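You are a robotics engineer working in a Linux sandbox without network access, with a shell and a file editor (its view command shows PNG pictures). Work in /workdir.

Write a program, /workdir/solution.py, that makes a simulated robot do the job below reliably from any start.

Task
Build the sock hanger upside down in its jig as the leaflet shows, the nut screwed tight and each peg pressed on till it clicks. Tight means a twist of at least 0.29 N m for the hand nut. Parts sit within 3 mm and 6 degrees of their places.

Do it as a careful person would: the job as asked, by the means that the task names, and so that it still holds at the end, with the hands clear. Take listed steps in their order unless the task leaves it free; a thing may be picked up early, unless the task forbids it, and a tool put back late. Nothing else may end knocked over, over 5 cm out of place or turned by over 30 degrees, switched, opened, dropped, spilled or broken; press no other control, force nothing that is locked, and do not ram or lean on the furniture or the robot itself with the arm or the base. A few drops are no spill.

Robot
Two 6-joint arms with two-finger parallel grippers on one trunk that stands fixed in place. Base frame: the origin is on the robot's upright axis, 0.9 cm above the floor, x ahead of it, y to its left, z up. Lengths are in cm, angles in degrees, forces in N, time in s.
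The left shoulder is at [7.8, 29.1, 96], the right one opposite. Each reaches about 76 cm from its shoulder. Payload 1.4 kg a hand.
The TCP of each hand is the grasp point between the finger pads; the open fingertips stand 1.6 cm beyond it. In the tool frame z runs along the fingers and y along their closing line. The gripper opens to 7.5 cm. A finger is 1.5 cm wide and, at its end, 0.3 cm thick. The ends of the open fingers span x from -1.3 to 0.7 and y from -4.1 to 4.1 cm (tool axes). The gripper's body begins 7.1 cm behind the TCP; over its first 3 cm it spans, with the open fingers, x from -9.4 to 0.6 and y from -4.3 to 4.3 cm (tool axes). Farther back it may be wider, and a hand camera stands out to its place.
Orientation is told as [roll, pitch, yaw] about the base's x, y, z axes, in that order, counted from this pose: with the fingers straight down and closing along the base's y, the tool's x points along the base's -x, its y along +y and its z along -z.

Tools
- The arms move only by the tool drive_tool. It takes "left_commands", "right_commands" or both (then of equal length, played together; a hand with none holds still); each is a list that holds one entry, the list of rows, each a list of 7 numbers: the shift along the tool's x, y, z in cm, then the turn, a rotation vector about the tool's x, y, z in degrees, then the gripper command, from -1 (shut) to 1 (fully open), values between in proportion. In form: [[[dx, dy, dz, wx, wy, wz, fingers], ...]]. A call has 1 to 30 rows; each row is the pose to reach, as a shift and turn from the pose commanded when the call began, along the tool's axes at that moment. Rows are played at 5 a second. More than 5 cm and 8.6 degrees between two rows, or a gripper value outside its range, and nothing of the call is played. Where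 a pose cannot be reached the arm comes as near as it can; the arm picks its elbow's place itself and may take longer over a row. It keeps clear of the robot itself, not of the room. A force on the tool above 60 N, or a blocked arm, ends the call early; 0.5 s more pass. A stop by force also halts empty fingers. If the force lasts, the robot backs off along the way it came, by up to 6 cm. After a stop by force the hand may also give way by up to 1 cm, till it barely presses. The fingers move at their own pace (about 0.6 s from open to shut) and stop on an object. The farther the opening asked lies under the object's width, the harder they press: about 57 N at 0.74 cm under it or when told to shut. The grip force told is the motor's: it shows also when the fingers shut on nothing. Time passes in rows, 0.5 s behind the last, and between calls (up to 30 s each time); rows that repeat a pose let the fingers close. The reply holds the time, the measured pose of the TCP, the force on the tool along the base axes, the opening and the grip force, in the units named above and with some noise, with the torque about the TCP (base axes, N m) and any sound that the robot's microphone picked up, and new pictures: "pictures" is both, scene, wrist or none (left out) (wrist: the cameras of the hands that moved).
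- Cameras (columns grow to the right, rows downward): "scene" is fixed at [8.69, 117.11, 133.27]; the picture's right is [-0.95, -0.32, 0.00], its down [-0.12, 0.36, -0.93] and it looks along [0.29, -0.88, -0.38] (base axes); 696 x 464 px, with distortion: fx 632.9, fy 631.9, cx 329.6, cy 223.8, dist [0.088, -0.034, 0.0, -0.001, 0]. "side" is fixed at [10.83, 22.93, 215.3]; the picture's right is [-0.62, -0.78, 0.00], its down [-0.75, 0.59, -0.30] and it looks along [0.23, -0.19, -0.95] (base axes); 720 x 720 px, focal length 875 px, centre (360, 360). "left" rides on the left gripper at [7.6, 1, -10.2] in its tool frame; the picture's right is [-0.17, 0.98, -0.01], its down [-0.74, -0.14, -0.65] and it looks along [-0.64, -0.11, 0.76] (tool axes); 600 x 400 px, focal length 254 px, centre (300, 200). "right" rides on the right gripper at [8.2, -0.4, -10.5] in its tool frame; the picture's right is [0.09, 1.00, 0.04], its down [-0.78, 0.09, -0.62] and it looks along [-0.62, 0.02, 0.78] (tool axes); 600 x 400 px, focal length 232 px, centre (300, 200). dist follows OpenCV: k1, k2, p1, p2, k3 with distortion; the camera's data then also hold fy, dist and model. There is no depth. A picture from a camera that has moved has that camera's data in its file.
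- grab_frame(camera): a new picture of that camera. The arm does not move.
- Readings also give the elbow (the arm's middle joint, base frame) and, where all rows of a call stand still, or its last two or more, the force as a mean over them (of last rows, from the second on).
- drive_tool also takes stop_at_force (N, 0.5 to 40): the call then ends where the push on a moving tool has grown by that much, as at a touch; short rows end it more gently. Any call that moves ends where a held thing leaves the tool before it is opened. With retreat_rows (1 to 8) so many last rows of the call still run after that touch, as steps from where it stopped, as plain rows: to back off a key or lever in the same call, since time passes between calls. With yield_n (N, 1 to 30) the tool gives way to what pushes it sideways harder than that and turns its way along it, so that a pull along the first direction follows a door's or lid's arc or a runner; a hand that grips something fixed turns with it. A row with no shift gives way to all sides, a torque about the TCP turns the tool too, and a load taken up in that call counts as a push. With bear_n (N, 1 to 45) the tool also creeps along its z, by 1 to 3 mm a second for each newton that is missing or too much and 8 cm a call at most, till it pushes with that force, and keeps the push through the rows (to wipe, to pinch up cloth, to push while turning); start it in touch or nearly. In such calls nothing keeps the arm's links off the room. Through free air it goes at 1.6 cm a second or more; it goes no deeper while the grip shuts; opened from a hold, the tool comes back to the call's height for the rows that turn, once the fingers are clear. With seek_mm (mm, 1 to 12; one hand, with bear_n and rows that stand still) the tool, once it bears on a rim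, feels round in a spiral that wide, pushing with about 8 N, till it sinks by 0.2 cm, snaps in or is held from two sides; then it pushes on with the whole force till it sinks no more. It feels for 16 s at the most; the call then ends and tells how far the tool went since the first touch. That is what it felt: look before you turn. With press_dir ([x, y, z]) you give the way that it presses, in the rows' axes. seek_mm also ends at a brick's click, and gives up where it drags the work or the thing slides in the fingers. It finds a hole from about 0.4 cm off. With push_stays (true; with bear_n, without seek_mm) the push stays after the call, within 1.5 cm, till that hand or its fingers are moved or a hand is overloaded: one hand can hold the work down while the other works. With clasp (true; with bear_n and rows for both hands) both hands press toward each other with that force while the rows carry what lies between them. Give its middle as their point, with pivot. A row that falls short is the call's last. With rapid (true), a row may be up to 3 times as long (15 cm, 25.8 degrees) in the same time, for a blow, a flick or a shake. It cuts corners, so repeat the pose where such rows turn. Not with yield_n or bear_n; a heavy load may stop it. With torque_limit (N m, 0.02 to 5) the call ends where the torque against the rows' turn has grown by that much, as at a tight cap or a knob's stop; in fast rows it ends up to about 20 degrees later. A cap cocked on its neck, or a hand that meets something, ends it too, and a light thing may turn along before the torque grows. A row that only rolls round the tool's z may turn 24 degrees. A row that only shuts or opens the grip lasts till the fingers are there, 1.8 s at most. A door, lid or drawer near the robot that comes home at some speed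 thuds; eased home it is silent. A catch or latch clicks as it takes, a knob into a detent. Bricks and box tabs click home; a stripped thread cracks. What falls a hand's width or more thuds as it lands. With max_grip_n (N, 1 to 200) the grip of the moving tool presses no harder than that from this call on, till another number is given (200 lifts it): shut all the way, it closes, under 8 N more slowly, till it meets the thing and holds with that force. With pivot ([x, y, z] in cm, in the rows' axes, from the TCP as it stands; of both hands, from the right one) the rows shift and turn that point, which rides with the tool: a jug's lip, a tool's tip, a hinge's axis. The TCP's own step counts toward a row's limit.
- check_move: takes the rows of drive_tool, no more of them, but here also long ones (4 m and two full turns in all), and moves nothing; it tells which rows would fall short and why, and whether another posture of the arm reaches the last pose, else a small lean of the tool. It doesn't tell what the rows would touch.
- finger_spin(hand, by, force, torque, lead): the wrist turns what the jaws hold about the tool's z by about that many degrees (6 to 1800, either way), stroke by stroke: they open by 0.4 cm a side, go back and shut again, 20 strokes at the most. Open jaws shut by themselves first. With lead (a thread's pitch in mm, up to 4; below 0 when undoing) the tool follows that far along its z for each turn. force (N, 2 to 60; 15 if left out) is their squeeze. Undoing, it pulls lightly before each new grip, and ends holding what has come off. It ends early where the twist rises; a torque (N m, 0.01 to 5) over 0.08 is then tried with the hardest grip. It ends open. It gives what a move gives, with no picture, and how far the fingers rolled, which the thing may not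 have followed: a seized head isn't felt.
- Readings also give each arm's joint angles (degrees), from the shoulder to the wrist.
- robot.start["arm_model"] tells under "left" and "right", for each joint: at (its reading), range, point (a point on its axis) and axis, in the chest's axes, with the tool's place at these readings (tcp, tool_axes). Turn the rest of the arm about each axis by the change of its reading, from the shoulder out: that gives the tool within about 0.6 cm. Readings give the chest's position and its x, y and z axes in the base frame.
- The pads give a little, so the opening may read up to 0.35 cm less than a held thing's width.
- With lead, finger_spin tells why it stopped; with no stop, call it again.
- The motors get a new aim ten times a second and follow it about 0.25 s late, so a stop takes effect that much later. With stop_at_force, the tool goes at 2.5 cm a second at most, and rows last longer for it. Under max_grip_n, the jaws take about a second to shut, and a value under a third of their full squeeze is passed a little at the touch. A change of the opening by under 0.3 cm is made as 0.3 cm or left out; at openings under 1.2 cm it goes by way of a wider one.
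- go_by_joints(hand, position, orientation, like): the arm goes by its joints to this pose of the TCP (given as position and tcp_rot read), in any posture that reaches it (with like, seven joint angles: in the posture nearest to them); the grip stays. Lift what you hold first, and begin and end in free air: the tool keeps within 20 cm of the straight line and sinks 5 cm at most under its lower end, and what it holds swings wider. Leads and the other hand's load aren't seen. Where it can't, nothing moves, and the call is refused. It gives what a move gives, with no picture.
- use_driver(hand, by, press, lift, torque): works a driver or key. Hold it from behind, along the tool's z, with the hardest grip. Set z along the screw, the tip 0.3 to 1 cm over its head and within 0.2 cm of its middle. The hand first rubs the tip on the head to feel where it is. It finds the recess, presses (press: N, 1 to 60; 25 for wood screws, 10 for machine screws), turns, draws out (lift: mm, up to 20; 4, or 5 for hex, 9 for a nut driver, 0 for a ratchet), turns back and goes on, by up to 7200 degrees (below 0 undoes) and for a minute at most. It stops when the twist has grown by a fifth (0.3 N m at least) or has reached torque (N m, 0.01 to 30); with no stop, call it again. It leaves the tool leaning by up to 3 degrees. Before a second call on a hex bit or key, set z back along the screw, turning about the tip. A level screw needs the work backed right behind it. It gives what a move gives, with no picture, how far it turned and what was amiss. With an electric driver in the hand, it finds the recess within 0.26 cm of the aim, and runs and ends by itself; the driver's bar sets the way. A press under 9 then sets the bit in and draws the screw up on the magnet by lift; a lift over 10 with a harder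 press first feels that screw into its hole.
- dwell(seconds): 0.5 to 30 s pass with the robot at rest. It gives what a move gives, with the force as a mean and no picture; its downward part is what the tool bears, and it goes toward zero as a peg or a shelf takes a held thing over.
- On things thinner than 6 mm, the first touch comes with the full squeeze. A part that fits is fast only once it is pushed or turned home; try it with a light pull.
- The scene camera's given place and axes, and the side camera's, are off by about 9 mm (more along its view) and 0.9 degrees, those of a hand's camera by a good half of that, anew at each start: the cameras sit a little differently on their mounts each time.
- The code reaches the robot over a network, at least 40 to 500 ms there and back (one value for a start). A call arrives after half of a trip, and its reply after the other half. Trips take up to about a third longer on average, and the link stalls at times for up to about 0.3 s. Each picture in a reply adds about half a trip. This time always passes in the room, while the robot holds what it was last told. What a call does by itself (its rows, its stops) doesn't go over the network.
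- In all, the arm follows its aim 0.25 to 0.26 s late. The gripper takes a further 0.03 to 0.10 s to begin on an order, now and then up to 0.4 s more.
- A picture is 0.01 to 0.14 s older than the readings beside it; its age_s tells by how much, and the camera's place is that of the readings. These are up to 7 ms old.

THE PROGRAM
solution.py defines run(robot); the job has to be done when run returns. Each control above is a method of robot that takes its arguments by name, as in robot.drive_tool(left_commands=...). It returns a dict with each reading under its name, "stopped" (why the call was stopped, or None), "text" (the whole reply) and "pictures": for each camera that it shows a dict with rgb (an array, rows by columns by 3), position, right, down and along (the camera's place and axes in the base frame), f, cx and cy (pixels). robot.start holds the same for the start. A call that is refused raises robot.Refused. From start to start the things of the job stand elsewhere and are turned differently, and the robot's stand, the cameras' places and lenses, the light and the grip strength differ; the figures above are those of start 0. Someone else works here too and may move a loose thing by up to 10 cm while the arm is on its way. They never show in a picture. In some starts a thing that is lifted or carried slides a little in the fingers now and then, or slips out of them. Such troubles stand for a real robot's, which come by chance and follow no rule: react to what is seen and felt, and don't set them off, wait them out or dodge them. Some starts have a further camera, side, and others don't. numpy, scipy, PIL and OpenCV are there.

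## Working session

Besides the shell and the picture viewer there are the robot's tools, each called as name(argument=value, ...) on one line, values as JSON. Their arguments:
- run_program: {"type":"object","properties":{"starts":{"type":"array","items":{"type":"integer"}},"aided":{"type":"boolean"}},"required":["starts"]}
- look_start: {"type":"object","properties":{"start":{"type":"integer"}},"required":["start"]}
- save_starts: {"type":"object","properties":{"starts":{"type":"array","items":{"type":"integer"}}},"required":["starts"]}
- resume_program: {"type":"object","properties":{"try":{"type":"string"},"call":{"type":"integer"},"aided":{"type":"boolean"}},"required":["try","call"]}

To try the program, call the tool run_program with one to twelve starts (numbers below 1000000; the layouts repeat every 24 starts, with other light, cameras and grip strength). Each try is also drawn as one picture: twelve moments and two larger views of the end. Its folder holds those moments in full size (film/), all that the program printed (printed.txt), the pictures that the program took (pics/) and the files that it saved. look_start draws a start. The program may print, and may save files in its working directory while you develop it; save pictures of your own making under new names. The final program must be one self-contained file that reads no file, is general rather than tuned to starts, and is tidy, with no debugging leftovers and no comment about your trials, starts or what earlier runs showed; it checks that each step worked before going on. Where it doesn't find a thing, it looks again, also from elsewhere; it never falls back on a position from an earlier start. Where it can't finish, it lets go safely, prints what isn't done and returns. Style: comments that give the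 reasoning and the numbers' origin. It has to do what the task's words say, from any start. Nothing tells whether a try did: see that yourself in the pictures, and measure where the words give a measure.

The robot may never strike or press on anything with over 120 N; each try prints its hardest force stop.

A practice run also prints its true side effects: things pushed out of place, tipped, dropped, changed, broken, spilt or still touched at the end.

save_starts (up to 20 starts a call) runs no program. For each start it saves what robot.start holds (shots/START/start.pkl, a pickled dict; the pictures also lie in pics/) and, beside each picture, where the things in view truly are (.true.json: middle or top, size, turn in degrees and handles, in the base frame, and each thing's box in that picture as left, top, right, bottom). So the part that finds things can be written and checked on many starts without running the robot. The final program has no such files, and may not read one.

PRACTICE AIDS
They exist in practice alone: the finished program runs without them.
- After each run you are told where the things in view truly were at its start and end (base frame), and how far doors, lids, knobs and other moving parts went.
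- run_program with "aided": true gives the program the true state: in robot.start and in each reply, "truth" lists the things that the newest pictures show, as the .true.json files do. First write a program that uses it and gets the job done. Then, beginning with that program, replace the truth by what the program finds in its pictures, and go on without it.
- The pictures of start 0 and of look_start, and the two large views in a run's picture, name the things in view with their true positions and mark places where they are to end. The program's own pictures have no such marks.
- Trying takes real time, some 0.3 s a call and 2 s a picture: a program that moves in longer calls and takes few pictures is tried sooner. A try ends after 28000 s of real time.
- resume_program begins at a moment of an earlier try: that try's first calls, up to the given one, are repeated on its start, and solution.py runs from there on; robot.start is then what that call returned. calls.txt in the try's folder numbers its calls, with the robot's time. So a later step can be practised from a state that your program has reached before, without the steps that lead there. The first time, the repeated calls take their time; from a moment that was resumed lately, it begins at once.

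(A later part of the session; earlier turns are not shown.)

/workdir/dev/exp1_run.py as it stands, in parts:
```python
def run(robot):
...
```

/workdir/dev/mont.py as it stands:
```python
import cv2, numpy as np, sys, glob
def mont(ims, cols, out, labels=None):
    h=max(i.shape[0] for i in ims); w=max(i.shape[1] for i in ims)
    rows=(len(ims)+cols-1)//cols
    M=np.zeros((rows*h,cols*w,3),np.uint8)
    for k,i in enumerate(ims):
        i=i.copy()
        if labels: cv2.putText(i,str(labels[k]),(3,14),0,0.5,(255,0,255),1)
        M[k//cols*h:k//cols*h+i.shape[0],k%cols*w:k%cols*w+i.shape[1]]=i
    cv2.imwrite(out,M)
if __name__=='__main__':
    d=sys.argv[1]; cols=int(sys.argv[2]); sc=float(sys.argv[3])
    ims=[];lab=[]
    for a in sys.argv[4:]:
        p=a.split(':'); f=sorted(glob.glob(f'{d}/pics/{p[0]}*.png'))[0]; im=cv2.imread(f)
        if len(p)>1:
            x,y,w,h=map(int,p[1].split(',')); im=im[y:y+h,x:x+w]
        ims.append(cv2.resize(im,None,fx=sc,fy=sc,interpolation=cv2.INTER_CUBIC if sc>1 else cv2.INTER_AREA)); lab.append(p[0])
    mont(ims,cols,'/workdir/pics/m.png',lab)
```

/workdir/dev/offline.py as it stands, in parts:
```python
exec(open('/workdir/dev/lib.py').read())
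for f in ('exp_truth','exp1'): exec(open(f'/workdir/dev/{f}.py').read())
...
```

```bash
cd /workdir && awk '/PICK peg/{n++} n==1' runs/011_start3/dbg.txt | cut -c1-170 | head -32; awk '/PICK/{n++} n==1' runs/011_start5/dbg.txt | cut -c1-170 | grep -E " v[0-9]|hover "; head -50 runs/011_start5/dbg.txt | cut -c1-150
```

```text
PICK peg yellow right (2.85, -0.47, 0, -24) [ 35.95 -26.4   75.44]
   . t137.3 r travel<pick [ 38.38 -27.58  79.93] lag [ 0.3  1.3  0.8 -1.6  0.9 -0.7] F [0.8, -0.6, 2.8] gap 2.79  
      v28 finger dark sup 0.89 out 238 shown 0.61 sur 0.1 [-0.    0.    0.   -0.    0.01 -0.    0.  ]
      v28 finger dark sup 0.89 out 258 shown 0.63 sur 0.5 [-0.   -0.    0.    0.01 -0.    0.    0.  ]
      v28 peg yellow sup 0.79 out 230 shown 1.00 sur 1.7 [-0.19  0.11  0.03  0.2   1.86  0.85 -0.  ]
      v28 jig wood sup 0.97 out 242 shown 0.13 sur 2.4 [-0.09  0.1  -0.08  0.03 -0.15  0.19 -0.  ]
   . t139.0 r move<pick [ 38.56 -27.17  77.76] lag [ 0.4  1.5 -1.3 -1.   1.  -1.1] F [-10.0, -0.6, 2.6] gap 2.79  
      v29 peg yellow sup 0.74 out 263 shown 1.00 sur 2.9 [-0.15 -0.14  0.02 -0.66  0.4  -0.42 -0.  ]
   . t140.9 r move<pick [ 38.25 -27.14  76.39] lag [-0.5  1.2  0.8 -1.5 -0.9  1. ] F [-0.1, 1.2, 3.6] gap 2.79  
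   . t142.2 r move<settle [ 38.81 -27.16  76.57] lag [-0.4 -1.8 -0.2 -1.5  0.8  0.4] F [-0.2, 0.0, -1.9] gap 2.79  
   . t143.5 r move<settle [ 38.7  -27.25  76.5 ] lag [-0.4 -1.8  1.3 -1.3 -0.8 -0.7] F [8.5, 1.0, -3.3] gap 2.79  
   . t144.8 r move<settle [ 38.44 -27.2   76.46] lag [-0.3 -1.7  0.9 -0.6  0.8  0.8] F [12.6, -0.2, -3.4] gap 2.79  
  at grasp err [ 0.    0.02 -0.04] TRUE-est [ 0.07 -0.02  0.06] tilt 93/95 yaw -108.0/175 foot [74.4, 76.3]
   . t146.3 r grip<pick<bring [ 38.42 -27.23  76.46] lag [-0.1 -1.8  1.  -0.8  0.8  0.8] F [9.6, -1.0, -0.1] gap 1.3  
   . t147.4 r grip<pick<bring [ 38.42 -27.23  76.46] lag [-0.1 -1.8  1.  -0.8  0.8  0.8] F [9.1, -0.8, -0.3] gap 1.3  
   . t148.9 r move<pick [ 38.83 -27.24  79.95] lag [-0.1 -1.9 -0.5  1.6  0.3  0.3] F [0.4, -0.3, -3.8] gap 1.3  
      v30 peg yellow sup 0.62 out 242 shown 0.85 sur 0.6 [ 0.05 -0.02  0.   -1.4  -0.29 -0.08  0.  ]
  lifted gap 1.3 TRUE-est [0.09 0.01 0.04] tilt 93/93 yaw -108.0/-164 foot [77.9, 79.7]
[('r', (2.85, -0.47, 0, -24), array([ 36., -26.]), 1.9), ('r', (2.85, -0.47, 0, -24), array([ 51., -17.]), 0.6)]
SAVED peg0 clock 148.9
   . t153.9 r travel<hover [ 49.72 -17.18  87.4 ] lag [ 0.2  1.   0.6 -1.9 -0.9  0.5] F [0.0, -0.4, 4.1] gap 1.3  
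      v31 peg yellow sup 0.60 out 208 shown 0.78 sur 1.2 [-0.01 -0.01 -0.    0.42  1.28 -1.47  0.  ]
      v31 arm teal sup 0.30 out 356 shown 0.93 sur 3.1 [ 0.13 -0.04  0.28  0.4  -0.15 -2.08 -0.  ]
      v31 jig wood sup 1.00 out 176 shown 0.11 sur 2.7 [ 0.25  0.11  0.02  0.06 -0.2   0.15 -0.  ]
   . t155.6 r move<hover [ 49.96 -17.09  86.86] lag [ 0.3  1.2  1.1 -2.3 -0.9 -1. ] F [1.0, -1.2, 5.4] gap 1.3  
   . t156.9 r move<settle [ 50.01 -17.06  86.99] lag [ 0.2 -1.7  0.8 -1.6 -0.5  0.9] F [6.2, 2.9, -4.3] gap 1.3  
      v32 peg yellow sup 0.66 out 198 shown 0.77 sur 0.9 [-0.03  0.    0.    0.04 -0.2  -0.96  0.  ]
      v32 arm teal sup 0.38 out 359 shown 0.92 sur 5.5 [ 0.23  0.31  0.29  1.39  0.56 -0.95 -0.  ]
  hover [-0.05  0.05  1.45] TRUE-est [-0.28 -0.18  0.05] tilt 2/0 yaw -102.0/-17 foot [84.5, 89.7]
   . t158.8 r move<down [ 50.3  -17.    86.81] lag [-0.4  1.6  1.  -0.9 -0.2  0.5] F [-0.2, 0.5, 4.5] gap 1.3  
  down 0.8 [0.28 0.12 1.28] TRUE-est [-0.27 -0.04  0.22] tilt 3/1 yaw -102.0/-17 foot [84.5, 89.7]
   . t160.1 r move<down [ 50.51 -16.9   86.76] lag [-0.2  1.9  1.2 -0.4 -0.1  0.2] F [-0.8, -0.2, 5.3] gap 1.3  
      v11 finger dark sup 0.75 out 225 shown 0.62 sur 3.3 [-0.03 -0.    0.04 -0.03 -0.01  0.43  0.  ]
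      v11 finger dark sup 0.84 out 224 shown 0.61 sur 2.3 [-0.02  0.03  0.02  0.1   0.1   0.01  0.  ]
      v11 arm teal sup 1.00 out 333 shown 1.00 sur 1.1 [-0.13  0.13  0.06  0.12  0.04  0.17  0.  ]
      v11 jig wood sup 1.00 out 27 shown 0.05 sur 0.9 [-0.03 -0.01 -0.01 -0.05  0.19 -0.03 -0.  ]
      v12 arm teal sup 1.00 out 343 shown 1.00 sur 0.8 [ 0.03  0.05  0.03  0.1  -0.07 -0.07 -0.  ]
      v13 arm teal sup 0.96 out 282 shown 0.79 sur 0.7 [ 0.04  0.09 -0.01 -0.03  0.22  0.03  0.  ]
   . t42.4 l travel<hover [43.57  5.75 85.67] lag [-0.2  1.8 -1.6  2.   1.3 -2.9] F [-11.7, 7.5, -1.5] gap 1.51  
   . t44.1 l travel<hover [43.83 -3.42 86.47] lag [-0.1  1.1 -0.1  0.7  1.2 -1.5] F [-12.9, 12.4, -2.9] gap 1.51  
      v14 arm teal sup 0.99 out 282 shown 0.79 sur 0.7 [-0.02 -0.02  0.03 -0.28  0.02 -0.07  0.  ]
      v14 hub white sup 0.97 out 286 shown 0.44 sur 1.8 [ 0.08 -0.04  0.29 -0.05 -0.21  0.14  0.  ]
      v14 jig wood sup 0.96 out 473 shown 0.32 sur 2.0 [-0.03  0.01 -0.05 -0.02  0.26  0.06  0.  ]
   . t45.5 l move<hover [43.85 -3.29 84.87] lag [ 0.3  1.3  0.1 -0.6  1.2 -1.1] F [-0.7, 0.3, 2.3] gap 1.51  
      v15 arm teal sup 0.97 out 282 shown 0.79 sur 0.3 [-0.   -0.    0.   -0.06 -0.   -0.01  0.  ]
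      v15 hub white sup 0.98 out 308 shown 0.42 sur 0.9 [ 0.06 -0.06  0.03 -0.09 -0.16  0.02  0.  ]
  hover [0.11 0.05 1.58] TRUE-est [ 0.04  0.12 -0.07] tilt 0/0 yaw 44.0/44 foot [83.1, 85.4]
   . t50.0 l move<hover [43.97 -3.15 85.3 ] lag [ 0.1  1.5 -0.9  1.   1.  -1.2] F [-12.6, 11.0, -2.0] gap 1.51  
      v16 arm teal sup 0.96 out 282 shown 0.79 sur 0.6 [ 0.    0.   -0.    0.1   0.07  0.02 -0.  ]
      v16 hub white sup 0.96 out 323 shown 0.44 sur 1.7 [ 0.09 -0.06  0.08 -0.11 -0.25 -0.05 -0.  ]
  hover [0.04 0.08 1.55] TRUE-est [ 0.03  0.07 -0.04] tilt 0/1 yaw 44.0/44 foot [83.1, 85.4]
   . t54.8 l move<hover [43.82 -3.08 84.97] lag [ 0.1 -2.   1.5 -2.   1.1  0.8] F [4.8, -5.2, -0.4] gap 1.51  
      v17 arm teal sup 0.96 out 282 shown 0.79 sur 0.7 [-0.   -0.    0.   -0.04  0.04  0.    0.  ]
      v17 hub white sup 0.95 out 330 shown 0.46 sur 1.9 [ 0.1  -0.11  0.14 -0.22 -0.24  0.07  0.  ]
  hover [0.12 0.11 1.29] TRUE-est [ 0.06  0.14 -0.1 ] tilt 0/1 yaw 44.0/44 foot [82.8, 85.0]
      v18 hub white sup 0.97 out 272 shown 0.44 sur 3.0 [-0.07 -0.06  0.08 -0.1   0.09  0.32  0.  ]
      v18 arm teal sup 0.87 out 312 shown 0.95 sur 1.5 [ 0.05  0.01  0.05  0.79  2.76 -0.03 -0.  ]
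      v19 arm teal sup 0.93 out 320 shown 0.98 sur 2.7 [-0.09  0.1   0.02 -0.02 -0.06  0.81  0.  ]
      v1 finger dark sup 0.99 out 198 shown 0.58 sur 0.9 [ 0.03  0.13  0.08  0.22  0.04 -0.29  0.  ]
      v1 finger dark sup 0.35 out 219 shown 0.62 sur 3.9 [-0.24 -0.09  0.1   0.16 -0.06 -0.33  0.  ]
      v1 finger dark sup 0.96 out 214 shown 0.61 sur 0.3 [-0.03 -0.01  0.04  0.   -0.01 -0.11  0.  ]
      v1 finger dark sup 0.74 out 221 shown 0.62 sur 6.3 [-0.31 -0.13  0.21 -0.2   0.35 -0.31 -0.  ]
      v1 finger dark sup 0.96 out 213 shown 0.61 sur 0.1 [-0.   -0.   -0.    0.02 -0.   -0.04  0.  ]
      v1 finger dark sup 0.74 out 221 shown 0.62 sur 6.2 [-0.3  -0.13  0.2  -0.24  0.38 -0.32 -0.  ]
   . t1.7 l grip<calibrate<begin [ 26.62   7.2  102.05] lag [ 0. -0.  0. -0. -0.  0.] F [-0.3, 0.2, 0.3] gap 2.02  
      v2 finger dark sup 0.92 out 238 shown 0.64 sur 6.4 [-0.2  -0.15  0.2   0.45 -0.49  0.52  0.  ]
      v2 finger dark sup 0.77 out 226 shown 0.63 sur 5.0 [-0.23 -0.11  0.15 -0.15  0.27 -0.21  0.  ]
      v3 finger dark sup 0.96 out 205 shown 0.56 sur 1.5 [ 0.37  0.07  0.1  -0.08  0.04  0.52 -0.  ]
      v3 finger dark sup 0.69 out 218 shown 0.59 sur 2.5 [ 0.24  0.16 -0.31 -0.15  0.12 -0.12  0.  ]
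      v3 finger dark sup 0.94 out 222 shown 0.62 sur 0.8 [-0.1  -0.07  0.11  0.04  0.14  0.29  0.  ]
      v3 finger dark sup 0.69 out 216 shown 0.59 sur 1.9 [ 0.08  0.06 -0.09  0.09 -0.12 -0.07 -0.  ]
      v3 finger dark sup 0.94 out 222 shown 0.62 sur 0.6 [-0.1  -0.07  0.09  0.01  0.08  0.2   0.  ]
      v3 finger dark sup 0.68 out 216 shown 0.59 sur 2.2 [ 0.09  0.06 -0.1   0.09 -0.11 -0.08 -0.  ]
   . t3.5 r grip<calibrate<begin [ 31.87 -23.25 101.83] lag [ 0. -0.  0. -0. -0.  0.] F [0.1, -0.5, 0.5] gap 1.99  
      v4 finger dark sup 0.95 out 225 shown 0.61 sur 1.0 [-0.    0.01 -0.01 -0.1   0.03 -0.12 -0.  ]
      v4 finger dark sup 0.89 out 257 shown 0.65 sur 0.8 [-0.01 -0.   -0.   -0.    0.02 -0.04 -0.  ]
   . t5.7 l begin<run [33.71 25.2  96.85] lag [ 0.  -1.2  0.2 -1.1 -1.1  1.8] F [8.2, -2.2, 2.7] gap 7.5  
      v5 jig wood sup 0.87 out 323 shown 0.65 sur 0.8 [ 0.75 -0.22  0.35 -0.09 -0.79  0.63 -0.  ]
      v5 hub white sup 1.00 out 26 shown 0.21 sur 0.5 [ 0.02 -0.03  0.02 -0.    0.01 -0.    0.  ]
      v5 arm teal sup 1.00 out 194 shown 1.00 sur 2.1 [-0.27  0.04  0.15  0.02  0.04 -0.02 -0.  ]
      v5 arm teal sup 0.99 out 177 shown 0.94 sur 0.6 [ 0.02  0.01 -0.01 -0.02 -0.    0.17 -0.  ]
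      v5 arm teal sup 1.00 out 184 shown 1.00 sur 1.8 [ 0.1   0.03  0.07  0.05  0.03 -0.32 -0.  ]
      v5 arm teal sup 1.00 out 220 shown 1.00 sur 1.4 [ 0.07  0.05  0.06  0.05  0.03  0.15 -0.  ]
      v5 disc orange sup 1.00 out 15 shown 0.27 sur 0.3 [-0.02 -0.02 -0.   -0.    0.01 -0.02 -0.  ]
      v5 nut dark sup 0.98 out 32 shown 0.62 sur 0.6 [ 0.01  0.02 -0.03  0.   -0.02 -0.    0.  ]
   . t8.1 l begin<run [45.21 12.15 97.12] lag [-0.6  1.2 -1.  -1.3  1.1 -1.5] F [-6.9, 2.9, -2.6] gap 7.5  
      v6 jig wood sup 0.94 out 333 shown 0.41 sur 2.9 [ 0.26 -0.23 -0.06 -0.31 -0.1   0.69 -0.  ]
      v6 hub white sup 0.93 out 202 shown 1.00 sur 0.8 [ 0.   -0.04  0.04 -0.02 -0.02 -0.02  0.  ]
      v6 arm teal sup 1.00 out 31 shown 0.13 sur 0.7 [-0.03 -0.02 -0.02  0.    0.01 -0.03  0.  ]
      v6 disc orange sup 0.95 out 65 shown 0.88 sur 0.6 [-0.02 -0.03  0.02 -0.02 -0.02 -0.04 -0.  ]
   . t10.9 l begin<run [47.8  35.39 95.04] lag [-0.2  1.8 -1.8  1.5  0.7 -1.3] F [-11.3, -0.6, -2.9] gap 7.5  
      v7 jig wood sup 1.00 out 20 shown 0.02 sur 0.7 [-0.13  0.12 -0.16  0.14  0.16  0.02  0.  ]
   . t14.1 l travel<begin [ 16.    46.71 102.98] lag [ 0.3 -0.8  0.6  1.4 -1.1  0.6] F [3.7, 3.6, 4.0] gap 7.5  
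   . t16.3 r begin<run [ 34.02 -25.08  96.82] lag [ 0.6  1.3  0.8 -1.  -1.1 -1.1] F [0.8, -1.3, 4.9] gap 7.5  
      v8 jig wood sup 0.85 out 559 shown 0.86 sur 2.8 [-1.64  0.84 -0.22  1.58  3.09  1.15  0.  ]
      v8 hub white sup 0.82 out 139 shown 0.71 sur 2.7 [ 0.05 -0.12  0.14 -0.01  0.09  0.03 -0.  ]
      v8 arm teal sup 0.81 out 91 shown 1.00 sur 1.4 [-0.07 -0.05 -0.06 -0.07  0.03  0.14  0.  ]
      v8 arm teal sup 0.75 out 71 shown 0.46 sur 2.1 [ 0.01 -0.05 -0.11 -0.1   0.06 -0.07  0.  ]
      v8 arm teal sup 0.88 out 63 shown 0.58 sur 1.6 [-0.01 -0.01 -0.1  -0.11  0.05  0.04  0.  ]
      v8 arm teal sup 0.88 out 74 shown 1.00 sur 0.6 [-0.02 -0.   -0.03 -0.02  0.    0.02  0.  ]
      v8 disc orange sup 0.96 out 51 shown 0.61 sur 1.4 [-0.   -0.11  0.02 -0.02  0.02 -0.03 -0.  ]
      v8 nut dark sup 0.87 out 54 shown 1.00 sur 0.2 [ 0.01 -0.   -0.01  0.   -0.    0.    0.  ]
      v8 peg yellow sup 0.76 out 66 shown 0.62 sur 1.0 [-0.06 -0.03  0.    0.74 -0.27  1.15 -0.  ]
      v8 peg blue sup 0.95 out 116 shown 1.00 sur 1.6 [ 0.04 -0.08 -0.07  0.97  1.54 -0.21  0.  ]
      v8 peg blue sup 0.92 out 85 shown 1.00 sur 1.5 [-0.07 -0.11 -0.02 -0.17 -0.72 -0.37 -0.  ]
      v8 peg red sup 0.98 out 121 shown 1.00 sur 0.6 [-0.01 -0.01 -0.   -0.85 -0.37 -0.45 -0.  ]
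   . t18.5 r begin<run [ 45.12 -11.87  96.89] lag [ 0.4  0.9 -0.9 -1.3  0.7  1.4] F [-9.5, -5.3, -3.7] gap 7.5  
      v9 jig wood sup 0.88 out 350 shown 0.26 sur 2.5 [ 0.38 -0.18  0.19 -0.03 -0.3  -0.01  0.  ]
```

```bash
cd /workdir && cat > dev/v.py <<'E'
import sys,cv2,glob; sys.path.insert(0,'/workdir/dev')
from mont import mont
# v.py cols scale run:idx[:x,y,w,h] ...   (crop in the picture's own pixels)
cols=int(sys.argv[1]); sc=float(sys.argv[2]); ims=[];lab=[];run=None;crop=None
for a in sys.argv[3:]:
    if '_' in a: run=glob.glob(f'/workdir/runs/*{a.replace("_","_start")}')[0]; continue
    if ',' in a: crop=[2*int(v) for v in a.split(',')]; continue
    im=cv2.imread(f'{run}/v/{int(a):03d}.jpg')
    if crop: x,y,w,h=crop; im=im[y:y+h,x:x+w]
    ims.append(cv2.resize(im,None,fx=sc/2,fy=sc/2,interpolation=cv2.INTER_CUBIC if sc>2 else cv2.INTER_AREA)); lab.append(run[-11:]+' '+a)
mont(ims,cols,'/workdir/pics/m.png',lab)
E
python dev/v.py 3 2 011_3 160,0,280,250 29 30 32 011_5 14 17 1
```

```text
(no output)
```

View /workdir/pics/m.png

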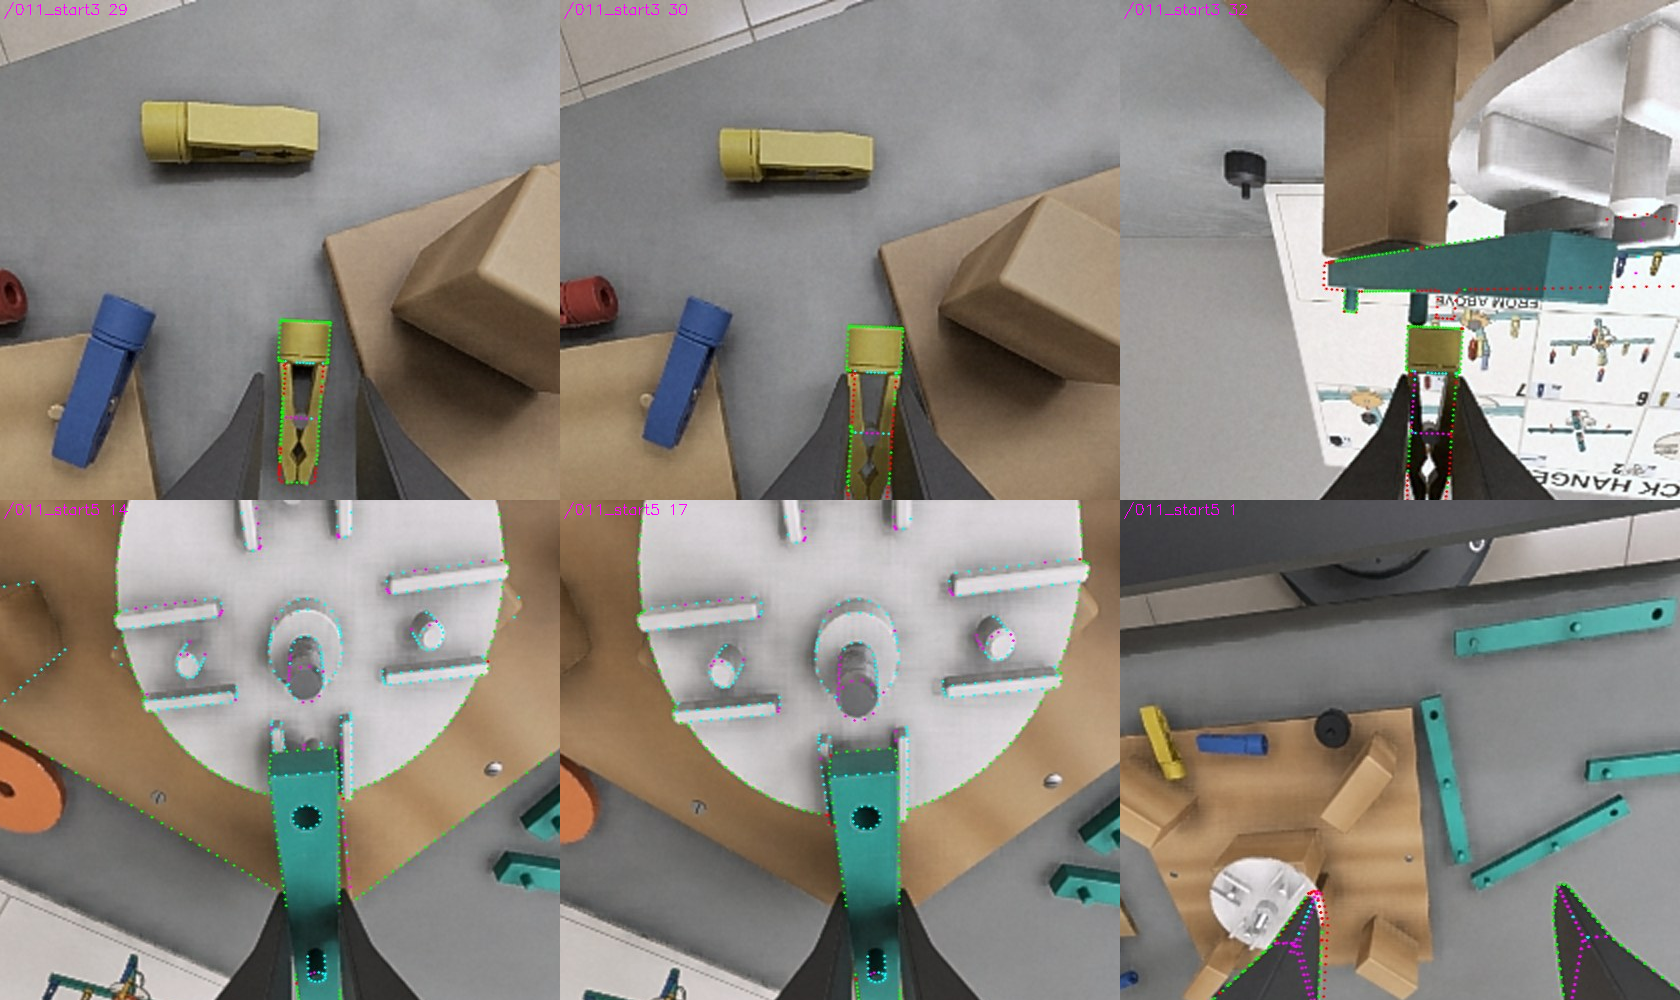

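```bash
cd /workdir && wc -l src/*.py dev/*.py
```

```text
   140 src/10_geom.py
   105 src/20_shape.py
    54 src/25_kit.py
   261 src/30_vision.py
   166 src/35_estimator.py
   160 src/40_hand.py
   133 src/50_cell.py
   189 src/60_plan.py
    67 src/90_dbg.py
    26 dev/base0.py
    63 dev/base1.py
    12 dev/build.py
   104 dev/dims.py
    11 dev/dims_it.py
   123 dev/exp1.py
    32 dev/exp1_run.py
    30 dev/exp_truth.py
   113 dev/explore1.py
    35 dev/finger_ba.py
    35 dev/fitcal.py
     7 dev/lib.py
    19 dev/mont.py
    14 dev/offline.py
    26 dev/ortho.py
     8 dev/showlog.py
     3 dev/unpick.py
    11 dev/v.py
  1947 total
```

```bash
cd /workdir && cat src/10_geom.py src/20_shape.py src/25_kit.py
```

```text
import itertools
import math

import cv2
import numpy as np
from scipy import ndimage
from scipy.spatial.transform import Rotation

cv2.setNumThreads(1)

# ---------------------------------------------------------------------------
# Geometry. Lengths are in cm and angles in degrees; poses are 4 x 4 matrices.
# ---------------------------------------------------------------------------

X, Y, Z = np.eye(3)
RAD = math.pi / 180
DOWN = np.diag([-1.0, 1.0, -1.0])  # the tool's axes with the fingers straight down


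def turn(vector):
    """The rotation matrix of a rotation vector."""
    return cv2.Rodrigues(np.asarray(vector, float) * RAD)[0]


def turn_of(matrix):
    """The rotation vector of a rotation matrix."""
    return Rotation.from_matrix(matrix).as_rotvec(degrees=True)


def pose(position=(0, 0, 0), axes=np.eye(3)):
    out = np.eye(4)
    out[:3, :3], out[:3, 3] = axes, position
    return out


def inverse(frame):
    return pose(-frame[:3, :3].T @ frame[:3, 3], frame[:3, :3].T)


def apply(frame, points):
    return np.asarray(points, float) @ frame[:3, :3].T + frame[:3, 3]


def nudged(frame, shift, spin=(0, 0, 0)):
    """A pose shifted, and turned about its own origin, along the outer axes."""
    return pose(frame[:3, 3] + shift, turn(spin) @ frame[:3, :3])


def norm(vector):
    return np.linalg.norm(vector, axis=-1)


def unit(vector):
    return vector / (norm(vector)[..., None] + 1e-12)


def skew(v):
    return np.array([[0, -v[2], v[1]], [v[2], 0, -v[0]], [-v[1], v[0], 0]])


def heading(vector):
    return math.atan2(vector[1], vector[0]) / RAD


def angle_between(a, b):
    return math.acos(np.clip(unit(a) @ unit(b), -1, 1)) / RAD


def swing(a, b):
    """The smallest rotation vector that lays direction a on direction b."""
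    return unit(np.cross(a, b)) * angle_between(a, b)


def ramp(value, zero, one):
    return np.clip((value - zero) / (one - zero), 0, 1)


# ---------------------------------------------------------------------------
# The arms' kinematics. The link lengths are those of robot.start["arm_model"].
# Joints are counted alike for both arms: all zero with the upper arm upright
# and the forearm and the fingers pointing ahead.
# ---------------------------------------------------------------------------

MOUNT = {"left": np.array([6.0, 30.0, 96.0]), "right": np.array([6.0, -30.0, 96.0])}
SHOULDER, UPPER_ARM, FOREARM, WRIST = 2.0, 26.4, np.array([24.5, 0.0, 6.0]), 7.4
WRIST_TO_TCP = np.array([4.4, 0.0, 16.63])
TOOL_AT_ZERO = np.array([[0, 0, 1.0], [0, 1, 0], [-1, 0, 0]])
JOINT_MIN = np.array([-140.0, -88, -66, -88, -88, -118])  # the elbow's is 10 degrees short of straight
JOINT_MAX = np.array([140.0, 118, 85, 88, 88, 118])


def chain(side, joints):
    """The TCP's pose, and a point on and the direction of each joint's axis."""
    yaw = turn(Z * joints[0])
    shoulder = MOUNT[side] + yaw[:, 0] * SHOULDER
    link = yaw @ turn(Y * joints[1])
    elbow = shoulder + link[:, 2] * UPPER_ARM
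    link = link @ turn(Y * joints[2])
    cuff = elbow + link @ FOREARM
    pitch = link @ turn(Y * joints[3])
    wrist = cuff + pitch[:, 0] * WRIST
    link = pitch @ turn(Z * joints[4])
    tool = link @ turn(X * joints[5]) @ TOOL_AT_ZERO
    points = np.array([MOUNT[side], shoulder, elbow, cuff, wrist, wrist])
    axes = np.array([Z, yaw[:, 1], yaw[:, 1], yaw[:, 1], pitch[:, 2], link[:, 0]])
    return pose(wrist + tool @ WRIST_TO_TCP, tool), points, axes


def jacobian(side, joints, point):
    """Shift of a point that rides with the tool, and the tool's turn, per degree of each joint."""
    _, points, axes = chain(side, joints)
    return np.vstack([np.cross(axes, point - points).T * RAD, axes.T])


def solve_joints(side, tools):
    """Closed-form inverse kinematics, elbow up, for one pose or many. Out of reach, the elbow is straight."""
    axes = tools[..., :3, :3]
    x, y, z = np.moveaxis(tools[..., :3, 3] - axes @ WRIST_TO_TCP - MOUNT[side], -1, 0)
    yaw = np.arctan2(y, x)
    first, second, third = np.moveaxis(axes @ TOOL_AT_ZERO.T, (-2, -1), (0, 1))
    ahead, aside = np.cos(yaw) * first + np.sin(yaw) * second, np.cos(yaw) * second - np.sin(yaw) * first
    pitch = np.arctan2(-third[0], ahead[0])
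    out, up = np.hypot(x, y) - SHOULDER - WRIST * np.cos(pitch), z + WRIST * np.sin(pitch)
    upper, fore, span = UPPER_ARM, norm(FOREARM), np.hypot(out, up)
    shoulder = np.arctan2(out, up) - np.arccos(np.clip((upper**2 + span**2 - fore**2) / (2 * upper * span), -1, 1))
    elbow = np.arcsin(np.clip((upper**2 + fore**2 - span**2) / (2 * upper * fore), -1, 1)) + math.asin(FOREARM[2] / fore)
    return np.stack([yaw, shoulder, elbow, pitch - shoulder - elbow,
                     np.arcsin(np.clip(aside[0], -1, 1)), np.arctan2(-aside[2], aside[1])], -1) / RAD


def joint_room(joints):
    """How far the nearest joint is from its end."""
    return np.minimum(joints - JOINT_MIN, JOINT_MAX - joints).min(-1)


def tool_axes(yaw, tilt):
    """Fingers closing level, leaning out by tilt (camera side down) toward the heading yaw."""
    return turn(Z * yaw) @ turn(-Y * tilt) @ DOWN


# ---------------------------------------------------------------------------
# Shapes: every thing is a union of convex solids. The same solids give the
# edges to fit in pictures, what hides what, and the room the hands must keep.
# ---------------------------------------------------------------------------

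def circle(radius, z, x=0.0, y=0.0, sides=24):
    angles = np.arange(sides) * 2 * math.pi / sides
    return np.stack([x + radius * np.cos(angles), y + radius * np.sin(angles), np.full(sides, z)], 1)


def lathe(profile, x=0.0, y=0.0, sides=24):
    """A solid of revolution, as a stack of rings, from (radius, height) pairs."""
    return np.array([circle(radius, z, x, y, sides) for radius, z in profile])


def frustum(*levels):
    """A stack of rectangles, each given as (x0, x1, y0, y1, z)."""
    return np.array([[(x0, y0, z), (x1, y0, z), (x1, y1, z), (x0, y1, z)] for x0, x1, y0, y1, z in levels], float)


def box(x0, x1, y0, y1, z0, z1):
    return frustum((x0, x1, y0, y1, z0), (x0, x1, y0, y1, z1))


def slab(outline, half_width):
    """An outline in the x-z plane, drawn out along y."""
    return np.array([[(x, y, z) for x, z in outline] for y in (-half_width, half_width)], float)


def four_times(solid, first=0):
    return [solid @ turn(Z * (first + 90 * k)).T for k in range(4)]


class Shape:
    """Convex solids, with points sampled along their edges and along the rims of holes."""

    def __init__(self, solids, step, rims=()):
        self.corners = [solid.reshape(-1, 3) for solid in solids]
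        self.centres = np.array([corners.mean(0) for corners in self.corners])
        self.radii = np.array([norm(c - m).max() for c, m in zip(self.corners, self.centres)])
        every = np.vstack(self.corners)
        self.middle = (every.min(0) + every.max(0)) / 2
        self.radius = norm(every - self.middle).max()
        self.planes = []
        edges = []  # start, end and the normals of the two faces
        for rings, centre in zip(solids, self.centres):
            onward = np.roll(rings, -1, 1)
            sides = unit(np.cross(onward[1:] - rings[:-1], rings[1:] - onward[:-1]))
            sides *= np.sign(((rings[:-1] - centre) * sides).sum(-1))[..., None]
            caps = unit(np.cross(rings[[0, -1]], onward[[0, -1]]).sum(1))
            caps *= np.sign(((rings[[0, -1], 0] - centre) * caps).sum(-1))[:, None]
            normals = np.vstack([sides.reshape(-1, 3), caps])
            self.planes.append((normals, (rings.reshape(-1, 3) @ normals.T).max(0)))
            tiers = np.concatenate([caps[0] + 0 * sides[:1], sides, caps[1] + 0 * sides[:1]])
            edges.append(np.stack([rings, onward, tiers[:-1], tiers[1:]], 2).reshape(-1, 4, 3))
            edges.append(np.stack([rings[:-1], rings[1:], sides, np.roll(sides, 1, 1)], 2).reshape(-1, 4, 3))
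        for rim in rims:
            edges.append(np.stack([rim, np.roll(rim, -1, 0), Z + 0 * rim, Z + 0 * rim], 1))
        edges = np.vstack(edges)
        lengths = norm(edges[:, 1] - edges[:, 0])
        counts = np.ceil(lengths / step + 0.01).astype(int)
        along = np.concatenate([(np.arange(n) + 0.5) / n for n in counts])[:, None]
        start, end, self.face_a, self.face_b = np.repeat(edges, counts, 0).transpose(1, 0, 2)
        self.points = start + along * (end - start)
        self.tangents = unit(end - start)
        self.lengths = np.repeat(lengths / counts, counts)
        bend = (self.face_a * self.face_b).sum(1)
        self.is_rim = bend > 0.99999
        self.is_sharp = bend < 0.6  # flatter folds show only as an outline
        for normals, limits in self.planes:  # and seams between solids don't show at all
            for probes in (self.points + k * (self.face_a - self.face_b) for k in (0.02, -0.02)):
                self.is_sharp &= (probes @ normals.T - limits).max(1) > 0

    def hides(self, eye, points):
        """Which points lie behind the shape as seen from eye (all in the shape's frame)."""
        hidden = np.zeros(len(points), bool)
        reach = norm(points - eye)
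        rays = (points - eye) / reach[:, None]
        offsets = self.centres - eye
        near = (offsets**2).sum(1) - (rays @ offsets.T)**2 < self.radii**2
        for k in np.flatnonzero(near.any(0)):
            normals, limits = self.planes[k]
            chosen = np.flatnonzero(near[:, k] & ~hidden)
            rate = rays[chosen] @ normals.T + 1e-12
            at = (limits - normals @ eye - 0.004) / rate
            enter = np.where(rate < 0, at, 0).max(1, initial=0)
            leave = np.where(rate > 0, at, np.inf).min(1, initial=np.inf)
            hidden[chosen] = (enter < leave) & (enter < reach[chosen])
        return hidden

    def distances(self, points, within):
        """How far points are from the shape, never overrated; within at the most."""
        out = np.full(len(points), float(within))
        near = norm(points[:, None] - self.centres) - self.radii < within
        for k in np.flatnonzero(near.any(0)):
            normals, limits = self.planes[k]
            out[near[:, k]] = np.minimum(out[near[:, k]], (points[near[:, k]] @ normals.T - limits).max(1))
        return out

    def cloud(self, step):
        """The corners and edges, thinned to about one point a step."""
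        points = np.vstack(self.corners + [self.points])
        return points[np.unique(np.round(points / step), axis=0, return_index=True)[1]]


# ---------------------------------------------------------------------------
# The kit. Its dimensions were measured in close pictures from many sides, at
# the size at which a hanger arm is 14.4 cm long; the estimator finds the size
# of the kit at hand. Each part has its origin in the middle of its foot and z
# upward, as it will sit in the hanger.
# ---------------------------------------------------------------------------

PLATE = 0.8  # thickness of the jig's base and of the pin board
DECK = 7.53  # height of the jig's posts and of the hub's plate, on which the arms lie
PIN_RADIUS, PIN_HEIGHT, SCREW_HEIGHT = 2.86, 1.05, 3.1  # on the hub
ARM_HALF_WIDTH, ARM_HEIGHT, ARM_HOLE, ARM_STUDS = 0.75, 1.07, -6.065, {"yellow": -0.765, "blue": 5.98}
DISC_RADIUS, DISC_HEIGHT = 2.76, 0.8
NUT_RADIUS, NUT_HEIGHT = 1.31, 1.54
PEG_RADIUS, PEG_LENGTH = 0.805, 5.33
STUD_RADIUS, STUD_HEIGHT = 0.27, 0.91


def stud(foot, x=0.0, y=0.0, height=STUD_HEIGHT, radius=STUD_RADIUS):
    return lathe([(radius, foot), (radius, foot + height)], x, y, 12)


PEG_JAW = ([(0.46, 1.27), (0.74, 1.27), (0.57, 3.08), (0.21, 3.08)],
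           [(0, 3.08), (0.57, 3.08), (0.635, 4.2), (0.32, PEG_LENGTH), (0, 4.98)])
SHAPES = {
    "jig": Shape([solid @ turn(Z * 45).T for solid in (box(-12.97, 12.97, -12.97, 12.97, 0, PLATE),
                                                       box(-3.81, 3.81, -3.81, 3.81, PLATE, 7.05))]
                 + four_times(box(9.7, 15.39, -1.1, 1.1, PLATE, DECK)), 0.6),
    "hub": Shape([lathe([(4.63, -0.39), (4.63, 0)], sides=64), lathe([(0.86, 0), (0.86, ARM_HEIGHT)]),
                  stud(ARM_HEIGHT, height=SCREW_HEIGHT - ARM_HEIGHT, radius=0.36)]
                 + four_times(stud(0, PIN_RADIUS, height=PIN_HEIGHT))
                 + four_times(box(1.95, 4.42, 0.845, 1.1, 0, 0.62)) + four_times(box(1.95, 4.42, -1.1, -0.845, 0, 0.62)),
                 0.27),
    "board": Shape([box(-8.15, 8.15, -8.15, 8.15, 0, PLATE)]
                   + [stud(PLATE, x, y, 0.7, 0.245) for x in (-5.48, 0, 5.48) for y in (-5.48, 0, 5.48)], 0.47),
    "leaflet": Shape([box(0, 0.3, -21, 21, 0, 30) @ turn(Y * 29).T], 1.0),
    "arm": Shape([box(-7.2, 7.2, -ARM_HALF_WIDTH, ARM_HALF_WIDTH, 0, ARM_HEIGHT)]
                 + [stud(ARM_HEIGHT, x) for x in ARM_STUDS.values()], 0.27, [circle(0.34, ARM_HEIGHT, ARM_HOLE, sides=12)]),
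    "disc": Shape([lathe([(DISC_RADIUS, 0), (DISC_RADIUS, DISC_HEIGHT)], sides=48)], 0.27,
                  [circle(0.41, DISC_HEIGHT, sides=12)]),
    "nut": Shape([lathe([(NUT_RADIUS, 0), (NUT_RADIUS, 1.3), (1.17, NUT_HEIGHT)]), stud(NUT_HEIGHT)], 0.19),
    "peg": Shape([lathe([(PEG_RADIUS, 0), (PEG_RADIUS, 1.27)])]
                 + [slab([(side * x, z) for x, z in outline], 0.578) for side in (1, -1) for outline in PEG_JAW], 0.17),
}
CLOUDS = {kind: SHAPES[kind].cloud(0.5) for kind in ("arm", "disc", "nut", "peg")}

# The robot's own shapes, measured the same way. A finger's origin lies on its pad, level with the TCP.
FINGER_TIP, FINGER_WAIST = (-0.7, 0.54, 0, 0.283, 1.58), (-2.93, 0.535, 0.066, 0.75, -1.06)
FINGER_ROOT, FINGER_END = (-5.9, 0.595, 0.329, 2.337, -4.975), (-5.9, 0.595, 0.37, 2.52, -6.2)
FINGERS = [Shape([frustum(FINGER_TIP, FINGER_WAIST) * (1, side, 1),
                  frustum(FINGER_WAIST, FINGER_ROOT, FINGER_END) * (1, side, 1)], 0.27) for side in (1, -1)]
PALM = Shape([box(-9.4, 0.7, -7, 7, -9, -5.7)], 5)  # as far as it hides things from its camera
SHELF = Shape([box(-9, 15, -42.5, 42.5, 79, 87.5), lathe([(5, 87), (5, 150)])], 5)  # the arms stand on it
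```

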